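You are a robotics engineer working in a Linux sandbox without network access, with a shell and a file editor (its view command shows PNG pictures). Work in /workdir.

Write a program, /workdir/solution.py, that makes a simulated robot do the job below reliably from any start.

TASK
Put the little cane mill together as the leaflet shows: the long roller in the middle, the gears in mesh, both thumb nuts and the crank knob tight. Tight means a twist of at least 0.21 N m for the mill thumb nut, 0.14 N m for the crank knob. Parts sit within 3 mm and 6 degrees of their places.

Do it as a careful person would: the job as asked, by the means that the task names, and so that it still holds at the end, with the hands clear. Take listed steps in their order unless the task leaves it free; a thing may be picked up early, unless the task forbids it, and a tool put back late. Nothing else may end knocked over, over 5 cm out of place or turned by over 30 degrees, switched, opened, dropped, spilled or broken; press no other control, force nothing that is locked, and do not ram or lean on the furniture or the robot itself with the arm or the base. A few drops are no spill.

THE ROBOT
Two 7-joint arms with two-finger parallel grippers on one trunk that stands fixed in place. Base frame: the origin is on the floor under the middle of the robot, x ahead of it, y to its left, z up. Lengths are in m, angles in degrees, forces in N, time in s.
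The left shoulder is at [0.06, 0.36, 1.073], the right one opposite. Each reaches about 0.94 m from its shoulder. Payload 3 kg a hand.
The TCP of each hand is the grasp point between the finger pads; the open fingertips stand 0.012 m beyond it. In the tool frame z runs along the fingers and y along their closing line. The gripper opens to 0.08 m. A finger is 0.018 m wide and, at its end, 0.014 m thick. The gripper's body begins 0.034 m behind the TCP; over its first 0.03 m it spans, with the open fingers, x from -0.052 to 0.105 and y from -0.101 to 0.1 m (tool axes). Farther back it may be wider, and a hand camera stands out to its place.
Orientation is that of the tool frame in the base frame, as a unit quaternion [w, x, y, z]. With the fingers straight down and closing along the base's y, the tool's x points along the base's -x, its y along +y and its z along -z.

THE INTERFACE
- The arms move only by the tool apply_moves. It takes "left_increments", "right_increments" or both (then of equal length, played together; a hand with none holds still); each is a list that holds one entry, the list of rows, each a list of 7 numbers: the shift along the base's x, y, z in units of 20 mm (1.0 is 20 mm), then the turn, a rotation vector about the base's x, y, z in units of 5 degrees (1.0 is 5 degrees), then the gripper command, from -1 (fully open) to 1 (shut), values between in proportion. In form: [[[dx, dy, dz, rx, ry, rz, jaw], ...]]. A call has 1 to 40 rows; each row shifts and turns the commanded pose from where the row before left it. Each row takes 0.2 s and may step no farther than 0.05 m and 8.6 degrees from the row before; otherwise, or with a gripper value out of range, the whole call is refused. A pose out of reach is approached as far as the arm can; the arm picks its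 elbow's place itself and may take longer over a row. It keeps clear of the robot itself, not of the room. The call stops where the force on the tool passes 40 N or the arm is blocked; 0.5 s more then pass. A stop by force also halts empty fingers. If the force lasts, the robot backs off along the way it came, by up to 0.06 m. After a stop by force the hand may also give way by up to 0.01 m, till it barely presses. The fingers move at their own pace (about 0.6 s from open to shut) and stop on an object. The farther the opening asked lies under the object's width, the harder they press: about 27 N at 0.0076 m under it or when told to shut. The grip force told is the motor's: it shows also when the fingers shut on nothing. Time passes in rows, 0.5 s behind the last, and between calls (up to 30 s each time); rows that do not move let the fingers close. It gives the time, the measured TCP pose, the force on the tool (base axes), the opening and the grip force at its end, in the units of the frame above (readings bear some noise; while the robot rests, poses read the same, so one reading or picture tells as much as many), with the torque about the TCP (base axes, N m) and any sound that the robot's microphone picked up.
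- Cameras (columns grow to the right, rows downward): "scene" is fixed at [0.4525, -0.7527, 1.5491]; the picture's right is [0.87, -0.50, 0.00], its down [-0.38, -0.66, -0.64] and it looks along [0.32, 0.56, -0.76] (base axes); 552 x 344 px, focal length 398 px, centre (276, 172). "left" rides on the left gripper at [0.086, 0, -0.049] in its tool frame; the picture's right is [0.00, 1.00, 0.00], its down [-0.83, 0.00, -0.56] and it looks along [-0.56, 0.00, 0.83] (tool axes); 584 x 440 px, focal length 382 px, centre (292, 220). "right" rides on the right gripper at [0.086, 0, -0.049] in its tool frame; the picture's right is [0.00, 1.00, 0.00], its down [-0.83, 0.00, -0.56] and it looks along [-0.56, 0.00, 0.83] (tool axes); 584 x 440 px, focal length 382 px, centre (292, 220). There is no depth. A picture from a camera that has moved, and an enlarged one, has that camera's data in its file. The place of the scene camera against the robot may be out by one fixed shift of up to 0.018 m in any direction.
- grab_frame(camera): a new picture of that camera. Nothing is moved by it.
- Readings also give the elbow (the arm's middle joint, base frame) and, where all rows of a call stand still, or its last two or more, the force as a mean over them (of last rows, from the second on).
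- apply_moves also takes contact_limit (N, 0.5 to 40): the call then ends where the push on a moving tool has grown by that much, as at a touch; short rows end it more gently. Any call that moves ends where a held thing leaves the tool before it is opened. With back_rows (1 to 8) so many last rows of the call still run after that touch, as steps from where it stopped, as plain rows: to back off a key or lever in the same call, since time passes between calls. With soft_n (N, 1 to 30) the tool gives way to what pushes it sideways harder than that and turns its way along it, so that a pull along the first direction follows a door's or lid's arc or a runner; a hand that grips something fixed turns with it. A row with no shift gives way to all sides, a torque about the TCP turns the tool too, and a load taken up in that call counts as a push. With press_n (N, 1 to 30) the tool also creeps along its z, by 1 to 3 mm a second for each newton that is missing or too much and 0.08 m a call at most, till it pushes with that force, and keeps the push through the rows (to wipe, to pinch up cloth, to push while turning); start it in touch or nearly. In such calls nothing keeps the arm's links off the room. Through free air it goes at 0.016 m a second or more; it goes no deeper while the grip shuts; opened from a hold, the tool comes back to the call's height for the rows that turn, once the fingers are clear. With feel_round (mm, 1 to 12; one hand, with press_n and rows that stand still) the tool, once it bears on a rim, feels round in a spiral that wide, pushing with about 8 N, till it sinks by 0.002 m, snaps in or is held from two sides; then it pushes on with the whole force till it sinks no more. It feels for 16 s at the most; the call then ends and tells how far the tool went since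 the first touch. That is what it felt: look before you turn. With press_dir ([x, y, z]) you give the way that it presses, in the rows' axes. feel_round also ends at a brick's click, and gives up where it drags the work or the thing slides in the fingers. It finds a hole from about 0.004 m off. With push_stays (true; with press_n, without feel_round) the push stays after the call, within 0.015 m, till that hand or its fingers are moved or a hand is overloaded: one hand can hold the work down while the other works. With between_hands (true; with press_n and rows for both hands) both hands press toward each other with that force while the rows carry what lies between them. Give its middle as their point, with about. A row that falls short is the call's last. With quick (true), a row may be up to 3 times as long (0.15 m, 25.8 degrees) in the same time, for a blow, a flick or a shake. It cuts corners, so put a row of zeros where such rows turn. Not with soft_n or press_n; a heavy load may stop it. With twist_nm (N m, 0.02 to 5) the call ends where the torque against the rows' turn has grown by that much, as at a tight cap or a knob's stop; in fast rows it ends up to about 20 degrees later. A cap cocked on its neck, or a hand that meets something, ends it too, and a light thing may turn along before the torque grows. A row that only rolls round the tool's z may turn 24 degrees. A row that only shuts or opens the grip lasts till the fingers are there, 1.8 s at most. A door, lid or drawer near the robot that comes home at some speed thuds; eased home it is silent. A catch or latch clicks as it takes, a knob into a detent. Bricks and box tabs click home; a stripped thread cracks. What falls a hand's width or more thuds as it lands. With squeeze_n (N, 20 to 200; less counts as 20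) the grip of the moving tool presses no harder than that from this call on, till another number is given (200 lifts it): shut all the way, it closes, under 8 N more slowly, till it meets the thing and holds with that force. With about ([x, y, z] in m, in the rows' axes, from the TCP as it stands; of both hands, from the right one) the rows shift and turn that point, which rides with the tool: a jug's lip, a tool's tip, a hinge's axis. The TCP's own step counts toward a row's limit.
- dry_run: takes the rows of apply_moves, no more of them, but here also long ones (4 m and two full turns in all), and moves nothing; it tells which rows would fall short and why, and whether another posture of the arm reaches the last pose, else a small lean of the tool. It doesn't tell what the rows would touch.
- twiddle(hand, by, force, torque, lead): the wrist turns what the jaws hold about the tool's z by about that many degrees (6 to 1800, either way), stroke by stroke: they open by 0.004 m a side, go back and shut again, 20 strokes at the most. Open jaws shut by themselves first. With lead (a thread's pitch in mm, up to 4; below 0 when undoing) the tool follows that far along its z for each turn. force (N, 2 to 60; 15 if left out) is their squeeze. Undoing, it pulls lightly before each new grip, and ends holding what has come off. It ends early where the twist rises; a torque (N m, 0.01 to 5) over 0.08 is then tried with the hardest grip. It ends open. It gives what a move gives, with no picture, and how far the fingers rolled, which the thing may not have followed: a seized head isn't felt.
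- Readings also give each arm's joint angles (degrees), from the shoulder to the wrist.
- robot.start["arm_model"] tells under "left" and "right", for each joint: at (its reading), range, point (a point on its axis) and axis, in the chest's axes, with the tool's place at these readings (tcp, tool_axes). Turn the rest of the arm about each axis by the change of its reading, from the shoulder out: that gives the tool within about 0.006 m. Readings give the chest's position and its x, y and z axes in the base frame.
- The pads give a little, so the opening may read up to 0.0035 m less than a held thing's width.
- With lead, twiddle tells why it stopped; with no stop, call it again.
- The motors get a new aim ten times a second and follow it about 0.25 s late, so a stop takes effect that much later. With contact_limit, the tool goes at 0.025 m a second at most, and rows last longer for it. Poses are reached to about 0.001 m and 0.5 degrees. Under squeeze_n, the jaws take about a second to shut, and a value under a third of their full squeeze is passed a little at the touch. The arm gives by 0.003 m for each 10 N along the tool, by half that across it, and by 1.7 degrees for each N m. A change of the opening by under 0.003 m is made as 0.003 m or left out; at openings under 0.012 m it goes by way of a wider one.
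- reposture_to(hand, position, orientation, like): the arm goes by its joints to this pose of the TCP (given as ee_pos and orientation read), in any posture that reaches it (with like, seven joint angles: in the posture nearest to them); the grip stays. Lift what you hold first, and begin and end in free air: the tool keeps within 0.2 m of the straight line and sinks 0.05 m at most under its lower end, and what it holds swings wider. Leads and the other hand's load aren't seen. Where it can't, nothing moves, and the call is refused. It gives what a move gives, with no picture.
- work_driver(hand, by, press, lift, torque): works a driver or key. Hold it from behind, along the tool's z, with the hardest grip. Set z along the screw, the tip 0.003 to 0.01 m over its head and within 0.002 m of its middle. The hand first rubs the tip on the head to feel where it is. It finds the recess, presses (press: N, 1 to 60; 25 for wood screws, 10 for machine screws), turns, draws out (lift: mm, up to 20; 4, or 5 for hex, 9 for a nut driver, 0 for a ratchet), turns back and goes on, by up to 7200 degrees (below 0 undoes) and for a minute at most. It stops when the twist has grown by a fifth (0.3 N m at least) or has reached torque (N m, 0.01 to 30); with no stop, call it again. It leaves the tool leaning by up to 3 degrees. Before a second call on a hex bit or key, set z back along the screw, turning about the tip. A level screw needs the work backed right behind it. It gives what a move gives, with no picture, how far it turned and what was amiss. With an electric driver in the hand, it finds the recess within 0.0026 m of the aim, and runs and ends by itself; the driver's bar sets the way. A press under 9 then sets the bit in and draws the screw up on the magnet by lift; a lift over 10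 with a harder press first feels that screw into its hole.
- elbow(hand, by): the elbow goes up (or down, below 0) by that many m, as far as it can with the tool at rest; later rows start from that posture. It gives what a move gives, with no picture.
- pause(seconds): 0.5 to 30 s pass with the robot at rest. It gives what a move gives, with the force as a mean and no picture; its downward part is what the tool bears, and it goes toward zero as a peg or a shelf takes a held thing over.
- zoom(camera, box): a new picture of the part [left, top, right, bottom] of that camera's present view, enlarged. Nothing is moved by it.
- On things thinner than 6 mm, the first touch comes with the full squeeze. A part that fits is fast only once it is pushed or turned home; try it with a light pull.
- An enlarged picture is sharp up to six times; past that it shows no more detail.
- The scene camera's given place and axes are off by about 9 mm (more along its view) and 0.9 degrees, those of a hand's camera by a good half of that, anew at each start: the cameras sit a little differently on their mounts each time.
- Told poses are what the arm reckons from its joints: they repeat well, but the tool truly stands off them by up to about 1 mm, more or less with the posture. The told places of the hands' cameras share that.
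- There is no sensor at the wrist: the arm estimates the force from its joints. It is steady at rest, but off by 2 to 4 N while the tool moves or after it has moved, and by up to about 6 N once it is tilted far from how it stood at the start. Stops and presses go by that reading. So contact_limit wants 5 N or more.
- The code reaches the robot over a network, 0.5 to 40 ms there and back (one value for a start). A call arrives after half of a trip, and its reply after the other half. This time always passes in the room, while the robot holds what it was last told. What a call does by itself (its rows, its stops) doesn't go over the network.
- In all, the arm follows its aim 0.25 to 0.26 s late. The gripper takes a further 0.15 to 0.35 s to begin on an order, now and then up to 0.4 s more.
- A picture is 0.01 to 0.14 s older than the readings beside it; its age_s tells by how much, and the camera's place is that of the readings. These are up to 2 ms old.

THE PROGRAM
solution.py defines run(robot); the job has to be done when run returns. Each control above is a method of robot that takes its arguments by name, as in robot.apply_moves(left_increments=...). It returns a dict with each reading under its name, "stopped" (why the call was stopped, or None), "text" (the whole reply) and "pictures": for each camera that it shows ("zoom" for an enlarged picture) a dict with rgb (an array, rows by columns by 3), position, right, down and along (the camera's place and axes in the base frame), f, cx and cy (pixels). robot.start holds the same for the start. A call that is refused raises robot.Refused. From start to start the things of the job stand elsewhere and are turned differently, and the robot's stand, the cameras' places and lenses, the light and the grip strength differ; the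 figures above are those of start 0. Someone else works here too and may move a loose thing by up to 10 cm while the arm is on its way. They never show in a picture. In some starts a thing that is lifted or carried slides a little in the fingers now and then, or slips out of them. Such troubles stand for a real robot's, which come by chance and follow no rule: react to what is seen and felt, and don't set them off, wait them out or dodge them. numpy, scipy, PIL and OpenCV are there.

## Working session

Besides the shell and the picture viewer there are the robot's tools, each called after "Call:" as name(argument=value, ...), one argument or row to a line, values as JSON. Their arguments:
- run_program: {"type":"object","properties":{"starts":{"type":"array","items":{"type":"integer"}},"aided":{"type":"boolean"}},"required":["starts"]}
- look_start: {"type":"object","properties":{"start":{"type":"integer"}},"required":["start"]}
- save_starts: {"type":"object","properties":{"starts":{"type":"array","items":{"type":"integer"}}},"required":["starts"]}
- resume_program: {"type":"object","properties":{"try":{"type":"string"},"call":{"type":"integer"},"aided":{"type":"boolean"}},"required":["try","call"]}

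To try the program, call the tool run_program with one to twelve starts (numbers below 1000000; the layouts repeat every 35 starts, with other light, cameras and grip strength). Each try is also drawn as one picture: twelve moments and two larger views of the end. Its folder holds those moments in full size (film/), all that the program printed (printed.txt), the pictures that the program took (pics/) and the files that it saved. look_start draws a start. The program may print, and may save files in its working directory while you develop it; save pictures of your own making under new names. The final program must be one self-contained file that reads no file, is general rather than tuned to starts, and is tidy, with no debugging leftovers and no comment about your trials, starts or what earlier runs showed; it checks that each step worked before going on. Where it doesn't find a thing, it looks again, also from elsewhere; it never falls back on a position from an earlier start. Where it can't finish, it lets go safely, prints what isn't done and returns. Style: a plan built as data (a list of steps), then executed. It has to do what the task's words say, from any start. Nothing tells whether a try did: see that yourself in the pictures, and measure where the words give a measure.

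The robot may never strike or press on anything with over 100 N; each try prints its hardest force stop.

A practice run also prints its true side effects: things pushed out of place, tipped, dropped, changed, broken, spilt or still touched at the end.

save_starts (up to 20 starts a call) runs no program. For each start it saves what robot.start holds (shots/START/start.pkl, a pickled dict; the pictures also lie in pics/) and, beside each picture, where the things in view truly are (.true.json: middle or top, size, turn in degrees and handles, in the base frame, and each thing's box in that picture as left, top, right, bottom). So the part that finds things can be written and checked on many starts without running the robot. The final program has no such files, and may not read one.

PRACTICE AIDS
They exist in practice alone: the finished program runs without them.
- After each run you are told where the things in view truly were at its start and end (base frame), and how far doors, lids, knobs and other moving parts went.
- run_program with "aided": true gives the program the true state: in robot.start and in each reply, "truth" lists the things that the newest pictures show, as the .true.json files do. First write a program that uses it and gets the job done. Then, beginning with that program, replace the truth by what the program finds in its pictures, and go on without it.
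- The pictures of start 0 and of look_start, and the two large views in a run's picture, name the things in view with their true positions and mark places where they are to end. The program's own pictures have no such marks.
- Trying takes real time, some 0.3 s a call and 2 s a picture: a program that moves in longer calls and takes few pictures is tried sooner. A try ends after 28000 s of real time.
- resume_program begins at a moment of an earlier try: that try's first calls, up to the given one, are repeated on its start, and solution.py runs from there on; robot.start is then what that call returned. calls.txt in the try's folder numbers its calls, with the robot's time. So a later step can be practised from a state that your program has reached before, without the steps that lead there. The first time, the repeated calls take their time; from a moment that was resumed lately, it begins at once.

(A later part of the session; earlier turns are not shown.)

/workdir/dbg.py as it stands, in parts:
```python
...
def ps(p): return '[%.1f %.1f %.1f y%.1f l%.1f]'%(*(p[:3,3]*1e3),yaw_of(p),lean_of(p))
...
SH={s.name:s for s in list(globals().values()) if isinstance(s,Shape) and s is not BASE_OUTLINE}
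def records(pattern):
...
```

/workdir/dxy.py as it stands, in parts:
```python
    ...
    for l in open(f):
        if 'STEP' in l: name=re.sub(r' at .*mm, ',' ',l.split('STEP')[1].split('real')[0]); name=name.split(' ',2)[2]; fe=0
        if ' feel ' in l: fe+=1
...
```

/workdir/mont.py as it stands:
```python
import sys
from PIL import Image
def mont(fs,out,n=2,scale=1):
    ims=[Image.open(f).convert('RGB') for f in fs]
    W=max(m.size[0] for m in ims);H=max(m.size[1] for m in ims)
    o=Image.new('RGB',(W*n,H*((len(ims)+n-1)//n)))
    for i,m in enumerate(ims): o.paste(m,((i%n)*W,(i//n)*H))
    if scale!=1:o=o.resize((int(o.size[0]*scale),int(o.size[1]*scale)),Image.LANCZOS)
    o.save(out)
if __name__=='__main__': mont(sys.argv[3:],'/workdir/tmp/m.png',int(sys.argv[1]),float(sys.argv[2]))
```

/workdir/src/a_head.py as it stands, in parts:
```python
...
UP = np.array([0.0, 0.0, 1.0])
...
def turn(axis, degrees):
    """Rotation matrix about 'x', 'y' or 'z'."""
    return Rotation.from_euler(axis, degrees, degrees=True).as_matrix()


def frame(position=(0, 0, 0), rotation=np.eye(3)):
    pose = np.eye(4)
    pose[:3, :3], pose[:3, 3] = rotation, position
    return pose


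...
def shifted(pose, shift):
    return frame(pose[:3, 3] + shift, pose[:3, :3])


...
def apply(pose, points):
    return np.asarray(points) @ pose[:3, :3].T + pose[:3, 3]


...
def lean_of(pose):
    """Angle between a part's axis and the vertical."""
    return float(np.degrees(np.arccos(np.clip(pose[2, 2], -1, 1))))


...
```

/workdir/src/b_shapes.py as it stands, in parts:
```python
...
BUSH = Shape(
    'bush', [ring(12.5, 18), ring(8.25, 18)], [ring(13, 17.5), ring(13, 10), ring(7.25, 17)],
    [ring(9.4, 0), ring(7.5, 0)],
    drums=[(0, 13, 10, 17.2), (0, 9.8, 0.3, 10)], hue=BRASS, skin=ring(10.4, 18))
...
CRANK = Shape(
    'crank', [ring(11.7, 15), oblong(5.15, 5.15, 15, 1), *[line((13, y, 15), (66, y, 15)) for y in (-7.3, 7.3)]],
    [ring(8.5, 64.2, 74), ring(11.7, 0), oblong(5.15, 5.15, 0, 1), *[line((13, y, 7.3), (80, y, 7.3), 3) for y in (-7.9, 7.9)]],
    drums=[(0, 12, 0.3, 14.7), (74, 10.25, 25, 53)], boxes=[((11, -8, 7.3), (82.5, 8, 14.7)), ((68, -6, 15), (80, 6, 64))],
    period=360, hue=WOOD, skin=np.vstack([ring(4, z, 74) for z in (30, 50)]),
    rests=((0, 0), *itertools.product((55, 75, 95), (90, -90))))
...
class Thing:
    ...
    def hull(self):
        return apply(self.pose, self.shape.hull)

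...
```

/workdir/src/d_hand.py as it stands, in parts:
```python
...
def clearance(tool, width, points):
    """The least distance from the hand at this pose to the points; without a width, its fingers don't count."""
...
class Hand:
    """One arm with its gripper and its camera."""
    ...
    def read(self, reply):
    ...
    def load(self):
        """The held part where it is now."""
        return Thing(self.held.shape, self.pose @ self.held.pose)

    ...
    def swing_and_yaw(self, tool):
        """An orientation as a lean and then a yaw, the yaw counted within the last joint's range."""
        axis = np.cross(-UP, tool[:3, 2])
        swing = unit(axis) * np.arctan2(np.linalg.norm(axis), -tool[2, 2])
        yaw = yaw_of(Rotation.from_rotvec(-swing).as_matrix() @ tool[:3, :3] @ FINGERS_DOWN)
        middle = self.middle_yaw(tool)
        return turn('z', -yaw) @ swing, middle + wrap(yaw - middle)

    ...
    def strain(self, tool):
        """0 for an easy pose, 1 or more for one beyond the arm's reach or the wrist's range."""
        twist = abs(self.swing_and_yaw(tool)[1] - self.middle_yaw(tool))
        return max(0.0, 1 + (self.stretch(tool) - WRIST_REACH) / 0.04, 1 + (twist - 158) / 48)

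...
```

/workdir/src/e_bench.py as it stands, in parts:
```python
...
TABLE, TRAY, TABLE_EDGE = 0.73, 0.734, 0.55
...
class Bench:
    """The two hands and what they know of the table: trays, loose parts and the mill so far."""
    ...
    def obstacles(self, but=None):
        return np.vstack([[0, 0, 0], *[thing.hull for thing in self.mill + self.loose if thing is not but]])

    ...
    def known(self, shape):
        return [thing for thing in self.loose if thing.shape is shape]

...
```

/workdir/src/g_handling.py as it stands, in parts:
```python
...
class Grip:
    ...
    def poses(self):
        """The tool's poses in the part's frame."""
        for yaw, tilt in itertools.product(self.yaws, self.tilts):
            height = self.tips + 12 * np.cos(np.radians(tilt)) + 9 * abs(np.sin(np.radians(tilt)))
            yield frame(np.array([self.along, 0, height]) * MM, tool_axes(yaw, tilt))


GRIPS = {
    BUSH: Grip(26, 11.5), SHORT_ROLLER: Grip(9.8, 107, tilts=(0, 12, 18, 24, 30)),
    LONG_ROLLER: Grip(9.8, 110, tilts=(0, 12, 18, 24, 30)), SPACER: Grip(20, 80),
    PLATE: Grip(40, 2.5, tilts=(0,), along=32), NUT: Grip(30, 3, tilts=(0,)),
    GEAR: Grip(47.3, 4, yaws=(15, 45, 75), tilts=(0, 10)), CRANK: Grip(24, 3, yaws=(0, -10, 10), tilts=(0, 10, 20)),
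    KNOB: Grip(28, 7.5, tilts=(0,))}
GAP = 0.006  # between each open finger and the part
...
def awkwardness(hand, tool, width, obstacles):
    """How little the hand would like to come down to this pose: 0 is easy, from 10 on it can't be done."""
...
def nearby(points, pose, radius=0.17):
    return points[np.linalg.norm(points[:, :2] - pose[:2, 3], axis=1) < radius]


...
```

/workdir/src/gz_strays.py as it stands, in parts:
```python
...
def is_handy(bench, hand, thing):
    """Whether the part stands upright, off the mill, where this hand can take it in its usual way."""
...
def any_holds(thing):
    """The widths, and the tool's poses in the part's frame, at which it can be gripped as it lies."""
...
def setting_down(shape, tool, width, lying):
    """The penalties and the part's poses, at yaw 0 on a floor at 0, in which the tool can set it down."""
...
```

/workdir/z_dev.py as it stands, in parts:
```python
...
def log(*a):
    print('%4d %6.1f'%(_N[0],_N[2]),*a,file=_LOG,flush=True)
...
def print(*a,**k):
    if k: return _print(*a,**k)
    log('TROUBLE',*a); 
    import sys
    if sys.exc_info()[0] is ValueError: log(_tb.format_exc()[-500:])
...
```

```bash
cd /workdir && cat > offl.py <<'E'
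exec(open('dbg.py').read())
def bench_at(run,step,drop=()):
    class R:
        start=pickle.load(open(f'runs/{run}/start.pkl','rb')); Refused=KeyError
    d=pickle.load(open(f'runs/{run}/s%02d.pkl'%step,'rb')); b=Bench(R)
    T=lambda t:Thing(SH[t[0]],t[1])
    b.trays,b.base=d['trays'],d['base']; b.loose=[T(t) for t in d['loose'] if t[0] not in drop]; b.homes=[T(t) for t in d['homes']]; b.fitted=[T(t) for t in d['fitted']]
    for n,h in d['hands'].items(): b.hands[n].mount=h['mount']
    return b
Hand.can_reach=lambda s,*a:True; Bench.park=lambda s,h:None
def take(bench,hand,thing,tool,width): print(' take',hand.name,ps(thing.pose),'tilt %.0f'%(180-lean_of(thing.pose@tool))); bench.loose.remove(thing); bench.now=thing.shape
def set_down(bench,hand,seat,depth): print(' set',ps(seat),depth); bench.loose.append(Thing(bench.now,seat))
def lay(shape,x,y,yaw,pitch,z=TABLE,roll=0):
    p=frame(rotation=turn('z',yaw)@turn('y',pitch)@turn('z',roll)); return Thing(shape,shifted(p,np.array([x,y,z])-[*apply(p,shape.middle)[:2],apply(p,shape.hull)[:,2].min()]))
def table(b,t):
    H=list(any_holds(t)); here=nearby(b.obstacles(t),t.pose); by=collections.defaultdict(list)
    for w,tool in H:
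        s=min(setting_down(t.shape,tool,w,True),key=first,default=(None,))[0]
        by[round((180-lean_of(t.pose@tool))/6)*6,None if s is None else round(s)].append(round(min(awkwardness(h,t.pose@tool,w+2*GAP,here) for h in b.hands.values()),1))
    print(t.shape.name,ps(t.pose),len(H),{k:min(v) for k,v in sorted(by.items(),key=lambda kv:kv[0][0])})
def last_fit(run,name,upto):
    r=[r for r in records(run) if r['things'][0].shape.name==name and r['n']<=upto][-1]; return Thing(SH[name],r['m']@r['things'][0].pose)
E
cat > t.py <<'E'
exec(open('offl.py').read())
b=bench_at('051_start24',23); print([(t.shape.name,ps(t.pose)) for t in b.loose], ps(b.base))
t=b.known(CRANK)[0]; h=b.hands['right']; print(is_handy(b,h,t), t.hull[:,2].min())
here=nearby(b.obstacles(t),t.pose)
print([(round(awkwardness(h,t.pose@tool,.036,here),1)) for tool in GRIPS[CRANK].poses()]); table(b,t)
b=bench_at('051_start23',5); print([(t.shape.name,ps(t.pose)) for t in b.loose if t.pose[1,3]>0], ps(b.base))
E
python3 t.py; grep -n -B3 -A3 "found bush" runs/051_start23/log.txt | cut -c1-200; ls runs/051_start23/o023* ; grep -B12 "crank lies" runs/051_start24/log.txt | cut -c1-150 | tail -5
```

```text
[('crank', '[980.2 -760.1 727.5 y135.6 l0.0]'), ('crank knob', '[654.8 -455.3 733.7 y0.1 l0.0]')] [682.6 -92.6 728.8 y51.3 l0.0]
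False 0.7277746422215001
[26.5, 27.3, 28.2, 26.5, 27.3, 28.1, 26.5, 27.4, 28.3]
crank [980.2 -760.1 727.5 y135.6 l0.0] 371 {(0, 0): 24.7, (6, 0): 24.2, (12, 0): 23.8, (18, 0): 23.4, (24, 0): 23.1, (30, 0): 22.8, (36, 0): 22.5, (42, 0): 22.4, (48, 1): 22.4}
[('gear', '[644.0 238.5 733.0 y0.2 l0.0]'), ('gear', '[644.2 153.5 733.0 y0.2 l0.0]'), ('gear', '[644.5 68.6 732.9 y0.2 l0.0]'), ('short roller', '[856.0 154.1 733.8 y0.0 l0.0]'), ('bush', '[773.6 69.3 734.2 y4.3 l0.0]'), ('bush', '[709.1 114.8 733.5 y-4.4 l0.0]'), ('bush', '[772.9 238.4 734.4 y4.9 l0.0]'), ('bush', '[714.2 69.0 733.4 y4.2 l0.0]'), ('short roller', '[855.6 239.6 733.9 y1.0 l0.0]'), ('long roller', '[859.4 67.8 731.0 y0.3 l0.0]'), ('bush', '[761.9 197.8 733.1 y-4.5 l0.0]')] [668.0 -127.8 728.3 y50.7 l0.0]
53- 231  315.9    ranked 1 5 -> [('[774.4 71.3 738.0 y-67.1 l84.0]', '0.1'), ('[775.4 71.2 735.5 y-99.6 l83.5]', '-0.1')]
54- 232  315.9    ranked 1 2 -> [('[755.7 190.7 760.9 y177.0 l147.1]', '-0.2')]
55- 236  327.6    ranked 2 2 -> [('[773.3 69.0 741.7 y-62.2 l70.0]', '11.0'), ('[773.3 69.0 741.7 y-70.7 l70.0]', '10.5')]
56: 236  327.6    found bush [773.3 69.0 741.7 y-62.2 l70.0] real 443
57- 236  327.6 TROUBLE fit the bush at +0 mm, 20 mm up: the bush lies where no hand can set it right
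58- 253  355.1    ranked 1 5 -> [('[761.5 66.7 743.1 y3.4 l28.2]', '-0.4')]
59- 261  374.5    short of [762.1 -132.9 864.4 y70 t34] strain 3.65 from [766.8 158.4 921.9 y-90 t8] at [762.1 -80.8 921.6 y42 t29] [ 46.  77. -34.  25.   4.  76.  80.] ['view_of', 'hover', 'travel', 
runs/051_start23/o0230_15.jpg
runs/051_start23/o0231_16.jpg
runs/051_start23/o0232_17.jpg
runs/051_start23/o0236_18.jpg
1056 1787.0    lower short 12.8 dxy [ 0.1 -0. ] dF [ 0.6 -1.  -1. ] [709.2 -59.0 885.5 y51 t0]
1058 1792.0    lower short -0.2 dxy [0.4 0.3] dF [1.3 0.3 0.9] [709.5 -58.7 872.5 y54 t0]
1061 1794.9    fit check gear 0.95 d [-0.  -0.7  0.1] [-0.   0.  -0.7] [708.9 -59.4 856.9 y-21.4 l0.0]
1061 1794.9 STEP 23 fit the crank at +0 mm, 142 mm up real 1688
1061 1794.9 TROUBLE fit the crank at +0 mm, 142 mm up: the crank lies where no hand can set it right
```

```bash
cd /workdir && sed -n 1,22p runs/051_start24/log.txt | cut -c1-170; python3 - <<'E'
exec(open('offl.py').read())
for r in records('051_start24'):
    if r['things'][0].shape is CRANK and r['n']<140: print(r['n'],r['who'],'%.2f'%r['share'],ps(r['m']@r['things'][0].pose),r['path'][-16:])
E
python3 mont.py 2 1 runs/051_start23/o0231_16.jpg runs/051_start23/o0236_18.jpg
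```

```text
   0    0.0 STEP 0 look over the left tray real 0
   0    0.0 DROPS {11: 0.03721029958152455, 16: 0.2463288777032695, 24: 0.379422688735532}
   9   10.6    mount [ 0.6 -0.6 -0.5] [-0.1  -0.13 -0.1 ] err 0.23 z 1.0
  13   15.4    mount [0.8 4.9 4.2] [-0.48 -0.1  -0.05] err 0.24 z 0.9
  15   21.4    mount [0.6 4.7 4.7] [-0.54 -0.04  0.  ] err 0.23 z 0.3
  19   27.2    mount [0.5 4.6 4.8] [-0.55 -0.02 -0.01] err 0.24 z 0.2
  23   32.1    mount [0.5 4.2 5.5] [-0.53  0.01 -0.05] err 0.23 z -0.6
  27   37.5    mount [0.5 4.  5.8] [-0.55  0.02 -0.06] err 0.23 z -0.9
  47   43.6    lacking []
  47   43.6 STEP 1 look over the right tray real 98
  57   61.5    mount [ 0.4  0.2 -2.6] [-0.19 -0.21 -0.15] err 0.19 z -5.7
  61   66.1    mount [ 2.4 -0.6 -2.2] [-0.07 -0.26 -0.22] err 0.19 z -6.9
  64   72.3    mount [ 2.3 -0.6 -2.2] [-0.05 -0.25 -0.22] err 0.20 z -7.1
  68   77.2    mount [ 2.6  0.3 -3.6] [-0.06 -0.34 -0.11] err 0.21 z -5.4
  72   80.9    mount [ 2.7  2.7 -7. ] [-0.05 -0.4   0.  ] err 0.22 z -1.2
  76   85.0    mount [ 2.9  2.9 -7.3] [-0.05 -0.45  0.05] err 0.21 z -0.9
 113  124.2    lacking []
 113  124.2 STEP 2 draw the base within reach real 287
 118  134.4    tow [758.6 -86.6 729.0 y89.6 l0.0] short 70.3 room 28.0 (-1, array([-80.,   0.,   0.]))
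 123  144.0    fit refit base 0.94 d [ 0.  -0.  -0.6] [ 0.1 -0.3 -0.1] [758.6 -86.5 728.4 y89.6 l0.3]
 126  149.1    grip w 9.8 F 34 [757.5 -187.0 841.2 y90 t0] J 6 46 10 84 -10 50 -71
 134  161.8    tow [716.0 -94.9 728.9 y67.4 l0.0] short 26.1 room 8.0 (-1, array([-58.,  16.,   0.]))
53 ['find_tray', 'recognise'] 0.77 [812.7 -361.0 732.3 y-105.9 l0.0] cs/061_right.png
89 ['take_stock', 'recognise'] 0.74 [814.4 -361.1 737.6 y-105.9 l0.0] cs/094_right.png
90 ['settle_alike', '<genexpr>'] 0.42 [814.6 -360.9 737.3 y-107.1 l0.0] ics/104_zoom.png
94 ['take_stock', 'recognise'] 0.73 [816.0 -360.9 736.0 y-104.4 l0.0] cs/109_right.png
95 ['settle_alike', '<genexpr>'] 0.49 [816.9 -360.8 733.9 y-105.2 l0.0] ics/110_zoom.png
98 ['take_stock', 'recognise'] 0.60 [817.1 -360.1 732.6 y-103.3 l0.0] cs/114_right.png
99 ['settle_alike', '<genexpr>'] 0.47 [816.4 -360.8 734.7 y-102.9 l0.0] ics/115_zoom.png
99 ['take_stock', 'recognise'] 0.48 [986.3 -746.1 732.2 y139.4 l0.0] cs/114_right.png
99 ['take_stock', 'recognise'] 0.34 [1000.6 -736.6 735.4 y132.7 l0.0] cs/114_right.png
103 ['take_stock', 'recognise'] 0.74 [818.0 -362.1 730.2 y-105.4 l0.0] cs/120_right.png
104 ['settle_alike', '<genexpr>'] 0.47 [818.2 -362.1 730.0 y-105.3 l0.0] ics/121_zoom.png
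104 ['take_stock', 'recognise'] 0.32 [1075.8 -38.8 737.7 y-153.5 l0.0] cs/120_right.png
104 ['take_stock', 'recognise'] 0.35 [1084.4 -33.5 734.7 y-152.4 l0.0] cs/120_right.png
104 ['take_stock', 'recognise'] 0.47 [1098.2 -24.8 738.2 y-152.5 l0.0] cs/120_right.png
106 ['take_stock', 'recognise'] 0.77 [815.6 -360.7 734.5 y-107.0 l0.0] cs/124_right.png
107 ['settle_alike', '<genexpr>'] 0.42 [816.5 -360.8 734.0 y-107.7 l0.0] ics/125_zoom.png
111 ['take_stock', 'recognise'] 0.66 [814.5 -361.2 736.9 y-105.0 l0.0] cs/130_right.png
112 ['settle_alike', '<genexpr>'] 0.49 [813.3 -361.8 738.9 y-104.6 l0.0] ics/131_zoom.png
112 ['take_stock', 'recognise'] 0.50 [937.3 -760.6 735.0 y135.6 l0.0] cs/130_right.png
112 ['take_stock', 'recognise'] 0.53 [952.8 -767.4 732.3 y139.9 l0.0] cs/130_right.png
112 ['take_stock', 'recognise'] 0.63 [976.3 -758.1 732.1 y135.4 l0.0] cs/130_right.png
113 ['settle_alike', '<genexpr>'] 0.63 [980.2 -760.1 727.5 y135.6 l0.0] ics/132_zoom.png
```

View /workdir/tmp/m.png

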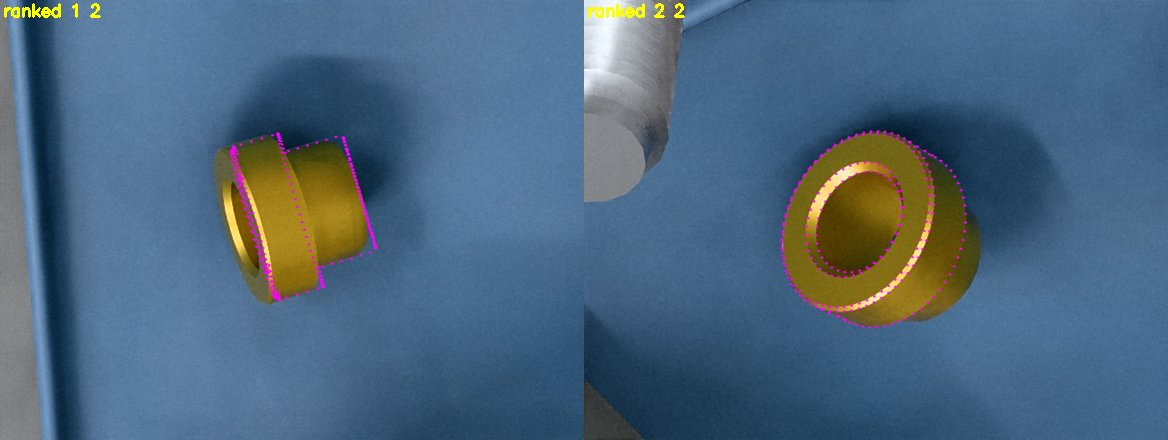

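```bash
cd /workdir && cat > t.py <<'E'
exec(open('offl.py').read())
b=bench_at('051_start23',5); b.loose=[t for t in b.loose if not (t.shape is BUSH and abs(t.pose[0,3]-.7736)<.003 and t.pose[1,3]<.1)]
t=last_fit('051_start23','bush',236); b.loose.append(t); table(b,t)
H=list(any_holds(t)); here=nearby(b.obstacles(t),t.pose); h=b.hands['left']
for w,tool in H[::3]:
    p=t.pose@tool; print('yaw %.0f tilt %.0f strain %.2f room %.1f'%(h.swing_and_yaw(p)[1],180-lean_of(p),h.strain(p),1e3*min(clearance(shifted(p,z*UP),w+2*GAP,here) for z in (0,.025,.06))),end='; ')
print()
b=bench_at('051_start26',23,['crank']); t=last_fit('051_start26','crank',1030); b.loose.append(t); table(b,t); print(apply(t.pose,[.074,0,.042]))
E
python3 t.py;  grep -A14 "crank is not seen" -B6 runs/051_start22/log.txt | cut -c1-170 | head -8; grep -B22 "does not go in" runs/051_start29/log.txt | cut -c1-190;  grep -B14 "does not go in" runs/051_start30/log.txt | cut -c1-190
```

```text
bush [773.3 69.1 741.7 y-70.5 l70.2] 74 {(6, 6): 21.2, (6, 1): 21.2, (12, 6): 21.1, (12, 1): 21.3, (18, 6): 21.1, (18, 1): 21.5, (24, 1): 21.4, (24, 6): 21.0, (30, 1): 21.4, (30, 6): 21.0, (36, 1): 21.3, (36, 6): 21.0, (42, 1): 21.3, (42, 6): 21.0, (42, 0): 21.3}
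yaw -78 tilt 40 strain 3.00 room -12.2; yaw -79 tilt 22 strain 1.83 room -21.3; yaw -79 tilt 5 strain 0.84 room -22.4; yaw -80 tilt 14 strain 0.09 room -20.8; yaw 97 tilt 18 strain 1.17 room -23.8; yaw 95 tilt 11 strain 1.89 room -23.8; yaw 99 tilt 38 strain 1.01 room -14.0; yaw 100 tilt 20 strain 1.11 room -16.5; yaw 100 tilt 4 strain 1.21 room -22.9; yaw 101 tilt 17 strain 1.48 room -23.9; yaw -85 tilt 11 strain 1.89 room -23.8; yaw -83 tilt 18 strain 1.17 room -23.8; yaw -79 tilt 28 strain 2.24 room -17.5; yaw -79 tilt 11 strain 1.18 room -22.8; yaw -80 tilt 8 strain 0.34 room -23.9; yaw -80 tilt 26 strain 0.00 room -13.9; yaw 96 tilt 14 strain 1.42 room -23.8; yaw 94 tilt 15 strain 2.19 room -24.0; yaw 99 tilt 44 strain 0.98 room -15.1; yaw 100 tilt 26 strain 1.08 room -13.9; yaw 100 tilt 8 strain 1.19 room -23.9; yaw 101 tilt 11 strain 1.28 room -22.8; yaw -87 tilt 24 strain 2.77 room -17.1; yaw -85 tilt 11 strain 1.92 room -23.7; yaw -83 tilt 18 strain 1.20 room -23.8; 
crank [870.5 -101.1 726.0 y151.9 l82.3] 37 {(6, 6): 22.1, (12, 6): 21.4, (18, 6): 21.1, (18, 1): 22.3, (24, 6): 21.3, (24, 1): 23.5, (30, 6): 21.4, (36, 6): 21.4}
[ 0.83 -0.03  0.74]
 929 1613.4    grip w 23.2 F 36 [803.3 -319.6 747.2 y-77 t0] J 12 62 -12 70 14 49 74
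 934 1621.5    fit gauge crank 0.88 d [-2.5  0.6  2.6] [-0.2  1.4  0.5] [661.0 -134.0 912.8 y49.7 l1.0]
 934 1621.5    fit gauge crank 0.80 d [-2.4  0.7  2.2] [-0.8 -1.6 -1.3] [661.6 -133.2 912.4 y47.9 l2.0]
 934 1621.5    in hand [ 2.8  0.  -1.9] w 23.2
 938 1628.2    lower short 1.4 dxy [-0.7 -0.3] dF [-0.6 -2.6  1.5] [663.7 -129.7 885.1 y58 t2]
 941 1631.4    fit check crank 0.58 d [0.8 0.  1. ] [ 0.8  1.4 -0.1] [663.0 -131.3 871.5 y48.4 l1.6]
 941 1631.4 TROUBLE fit the crank at +0 mm, 142 mm up: the crank is not seen in its seat
 954 1647.8    ranked 1 3 -> [('[661.5 -132.9 872.9 y48.2 l6.7]', '3.3'), ('[665.7 -133.5 868.3 y49.2 l4.5]', '1.6')]
 292  388.3    ranked 1 3 -> [('[852.2 280.4 736.3 y-0.8 l0.4]', '7.0'), ('[852.2 280.4 736.3 y-0.8 l0.4]', '7.0')]
 297  413.0    ranked 2 3 -> [('[849.9 280.1 738.1 y-0.9 l0.1]', '13.8'), ('[849.9 280.1 738.1 y-0.9 l0.1]', '13.8')]
 297  413.0    found short roller [849.9 280.1 738.1 y-0.9 l0.0] real 566
 302  422.0    fit refit base 0.68 d [-2.  0. -0.] [ 0.   0.1 -0. ] [677.1 -42.6 728.2 y164.4 l0.1]
 303  422.0    fit sight_closely bush 0.67 d [ 0.2  0.3 -0.1] [-0.  0. -0.] [717.1 -53.9 748.2 y-15.3 l0.0]
 308  427.0    fit <genexpr> short roller 0.88 d [ 0.8  0.3 -1.2] [0.  0.  0.3] [850.6 280.4 736.9 y-0.6 l0.0]
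 313  431.9    grip w 9.5 F 32 [850.4 280.7 856.9 y-1 t12] J -0 54 9 71 -11 43 11
 318  438.8    fit gauge short roller 0.93 d [0.1 0.5 0.8] [-0.1  0.4 -1.6] [717.5 -54.0 777.6 y-32.2 l0.4]
 318  438.8    fit gauge short roller 0.93 d [0.1 0.5 0.8] [-0.1  0.4 -1.7] [717.5 -54.0 777.6 y-32.3 l0.4]
 318  438.8    in hand [ 7.1  0.2 33.5] w 9.5
 323  446.8    lower short 3.5 dxy [ 0.8 -0.3] dF [-0.1  1.1 14. ] [717.5 -54.2 872.9 y-29 t13]
 324  463.5    feel  tool went since the first touch: [-0.0003, -0.0027, -0.0003]
 328  466.0    fit gauge short roller 0.93 d [ 0.1 -0.2  0.7] [ 0.3  2.1 -0.2] [713.7 -52.8 776.4 y-30.8 l1.8]
 328  466.0    fit gauge short roller 0.90 d [-0.3 -0.2  0.5] [ 0.4  1.3 -0.1] [714.8 -53.4 776.2 y-30.7 l1.1]
 328  466.0    in hand [ 8.   0.2 32.6] w 9.5
 333  474.4    lower short 3.7 dxy [-0.3  0. ] dF [ 0.6 -1.7  2.4] [716.4 -53.7 872.4 y-29 t15]
 334  491.3    feel   tool went since the first touch: [0.0007, -0.0024, -0.0004]
 338  493.8    fit gauge short roller 0.91 d [-0.3 -0.1  0.1] [-0.4  0.7  0.8] [714.5 -53.2 776.5 y-29.5 l1.1]
 338  493.8    fit gauge short roller 0.91 d [-0.3 -0.1  0.1] [-0.4  0.7  0.8] [714.5 -53.2 776.5 y-29.5 l1.1]
 338  493.8    in hand [ 8.7 -0.2 32.3] w 9.5
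 343  501.9    lower short 3.3 dxy [0.6 0.2] dF [-1.6  1.6 14.3] [717.7 -53.6 871.9 y-30 t15]
 344  518.6    feel   tool went since the first touch: [0.0004, -0.0019, -0.0004]
 344  518.6 TROUBLE fit the short roller at -42 mm, 22 mm up: the short roller does not go in
 358  510.5    fit gauge short roller 0.82 d [-0.2  0.2  0.2] [ 0.3 -0.8  0.2] [722.4 -46.9 774.3 y-17.3 l0.6]
 358  510.5    in hand [ 7.7 -0.2 34.4] w 9.6
 363  519.0    lower short 4.1 dxy [ 0.5 -0.8] dF [-0.1  0.7  1. ] [722.3 -48.2 872.6 y-18 t11]
 364  536.2    feel  tool went since the first touch: [-0.0028, -0.0007, -0.0006]
 368  538.8    fit gauge short roller 0.79 d [-0.3 -0.3  0.8] [ 0.5 -1.5  0.2] [723.5 -47.5 775.5 y-17.6 l1.7]
 368  538.8    fit gauge short roller 0.79 d [-0.3 -0.3  0.8] [ 0.5 -1.5  0.2] [723.5 -47.5 775.5 y-17.6 l1.7]
 368  538.8    in hand [ 6.9 -0.2 33.8] w 9.6
 373  547.5    lower short 4.2 dxy [-0.1 -0.2] dF [ 1.  -0.9  2.1] [722.0 -47.4 871.9 y-18 t10]
 374  564.6    feel  tool went since the first touch: [-0.0025, -0.0008, -0.0008]
 377  566.5    fit gauge short roller 0.79 d [-0.2  0.   0.9] [-0.1 -1.9  0.1] [724.7 -48.6 775.2 y-17.2 l2.0]
 377  566.5    fit gauge short roller 0.79 d [-0.2  0.   0.9] [-0.1 -1.9  0.1] [724.7 -48.6 775.2 y-17.2 l2.0]
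 377  566.5    in hand [ 5.9 -0.2 33. ] w 9.6
 382  575.1    lower short 4.5 dxy [ 1.5 -0.8] dF [ 0.8 -1.3  2. ] [723.8 -48.1 871.3 y-18 t8]
 383  592.2    feel  tool went since the first touch: [-0.0029, -0.0006, -0.0008]
 383  592.2 TROUBLE fit the short roller at -42 mm, 22 mm up: the short roller does not go in
```

```bash
cd /workdir && python3 - <<'E'
exec(open('dbg.py').read())
import re
for f in sorted(glob.glob('runs/051_*/s03.pkl')+glob.glob('runs/042_*/s03.pkl')):
    d=pickle.load(open(f,'rb')); o=''
    for n,t in d['trays'].items():
        (x,y),(a,b),r=cv2.minAreaRect(t); o+=' %s %.0f %.0f size %.0f %.0f fill %.3f'%(n,x*1e3,y*1e3,min(a,b)*1e3,max(a,b)*1e3,cv2.contourArea(t)/a/b)
    print(f[5:16],o)
S=collections.defaultdict(list)
for f in glob.glob('runs/051_*/log.txt')+glob.glob('runs/042_*/log.txt'):
    last=None
    for l in open(f):
        if 'STEP' in l: name=re.sub(r' at .*mm, ',' ',l.split('fit the ')[-1].split(' mm up')[0])
        if 'lower short' in l: last=float(l.split('short')[1].split()[0])
        if 'fit check' in l: S[name].append(last)
for k,v in S.items(): print(k,len(v),np.percentile(v,[0,10,50,90,100]).round(1))
E
python3 -c "
import json,glob
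for t in json.load(open(glob.glob('/workdir/shots/0/pics/*scene.true.json')[0])) if glob.glob('/workdir/shots/0/pics/*scene.true.json') else []: print(str(t)[:150]) if 'tray' in str(t) else 0"
```

```text
042_start11  left 714 254 size 250 274 fill 0.985 right 776 -327 size 288 337 fill 0.937
042_start18  left 724 250 size 249 275 fill 0.995 right 769 -321 size 283 355 fill 0.941
042_start19  left 723 201 size 246 275 fill 0.990 right 770 -385 size 276 342 fill 0.944
042_start2/  left 718 195 size 244 274 fill 0.988 right 789 -385 size 291 345 fill 0.925
042_start20  left 718 259 size 246 274 fill 0.988 right 761 -340 size 278 341 fill 0.940
042_start21  left 719 357 size 251 275 fill 0.982 right 750 -236 size 284 348 fill 0.958
042_start24  left 717 199 size 249 272 fill 0.977 right 674 -370 size 147 271 fill 0.884
042_start4/  left 719 249 size 252 274 fill 0.978 right 753 -312 size 274 317 fill 0.976
042_start9/  left 719 197 size 259 274 fill 0.962 right 768 -393 size 274 342 fill 0.937
051_start16  left 726 304 size 249 274 fill 0.990 right 775 -289 size 289 340 fill 0.934
051_start20  left 719 259 size 248 275 fill 0.995 right 762 -340 size 279 346 fill 0.947
051_start21  left 720 358 size 256 276 fill 0.977 right 750 -236 size 285 349 fill 0.960
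051_start22  left 727 147 size 259 275 fill 0.970 right 771 -416 size 282 339 fill 0.960
051_start23  left 719 154 size 249 275 fill 0.990 right 772 -418 size 273 329 fill 0.962
051_start24  left 717 198 size 250 274 fill 0.988 right 773 -386 size 306 344 fill 0.904
051_start25  left 714 144 size 250 276 fill 0.992 right 770 -431 size 280 336 fill 0.956
051_start26  left 724 364 size 251 276 fill 0.988 right 774 -240 size 282 348 fill 0.945
051_start27  left 745 213 size 250 274 fill 0.989 right 760 -383 size 278 342 fill 0.948
051_start28  left 724 250 size 248 276 fill 0.991 right 757 -323 size 279 339 fill 0.952
051_start29  left 714 197 size 248 275 fill 0.995 right 756 -371 size 273 331 fill 0.959
051_start30  left 720 250 size 248 275 fill 0.990 right 754 -307 size 274 332 fill 0.957
bush 20 60 [-2.2  0.   0.4  0.8  2.8]
short roller 22 39 [-1.2 -0.9  0.2  1.   3. ]
long roller 22 19 [-0.8 -0.5  0.1  0.6  0.8]
spacer 18 35 [-0.9  0.2  1.   1.9  2.6]
top plate 110 17 [-1.5 -0.2  0.8  1.5  2.2]
bush 110 51 [-1.5 -0.8 -0.1  0.7  1.4]
thumb nut 128 34 [-1.1 -0.6  0.   0.6  1.2]
gear 128 47 [-1.7 -1.1  0.   0.4  1.7]
crank 142 15 [-0.6 -0.6  0.1  0.6  1.4]
crank knob 162 14 [-0.2  0.4  1.   1.3  1.7]
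```

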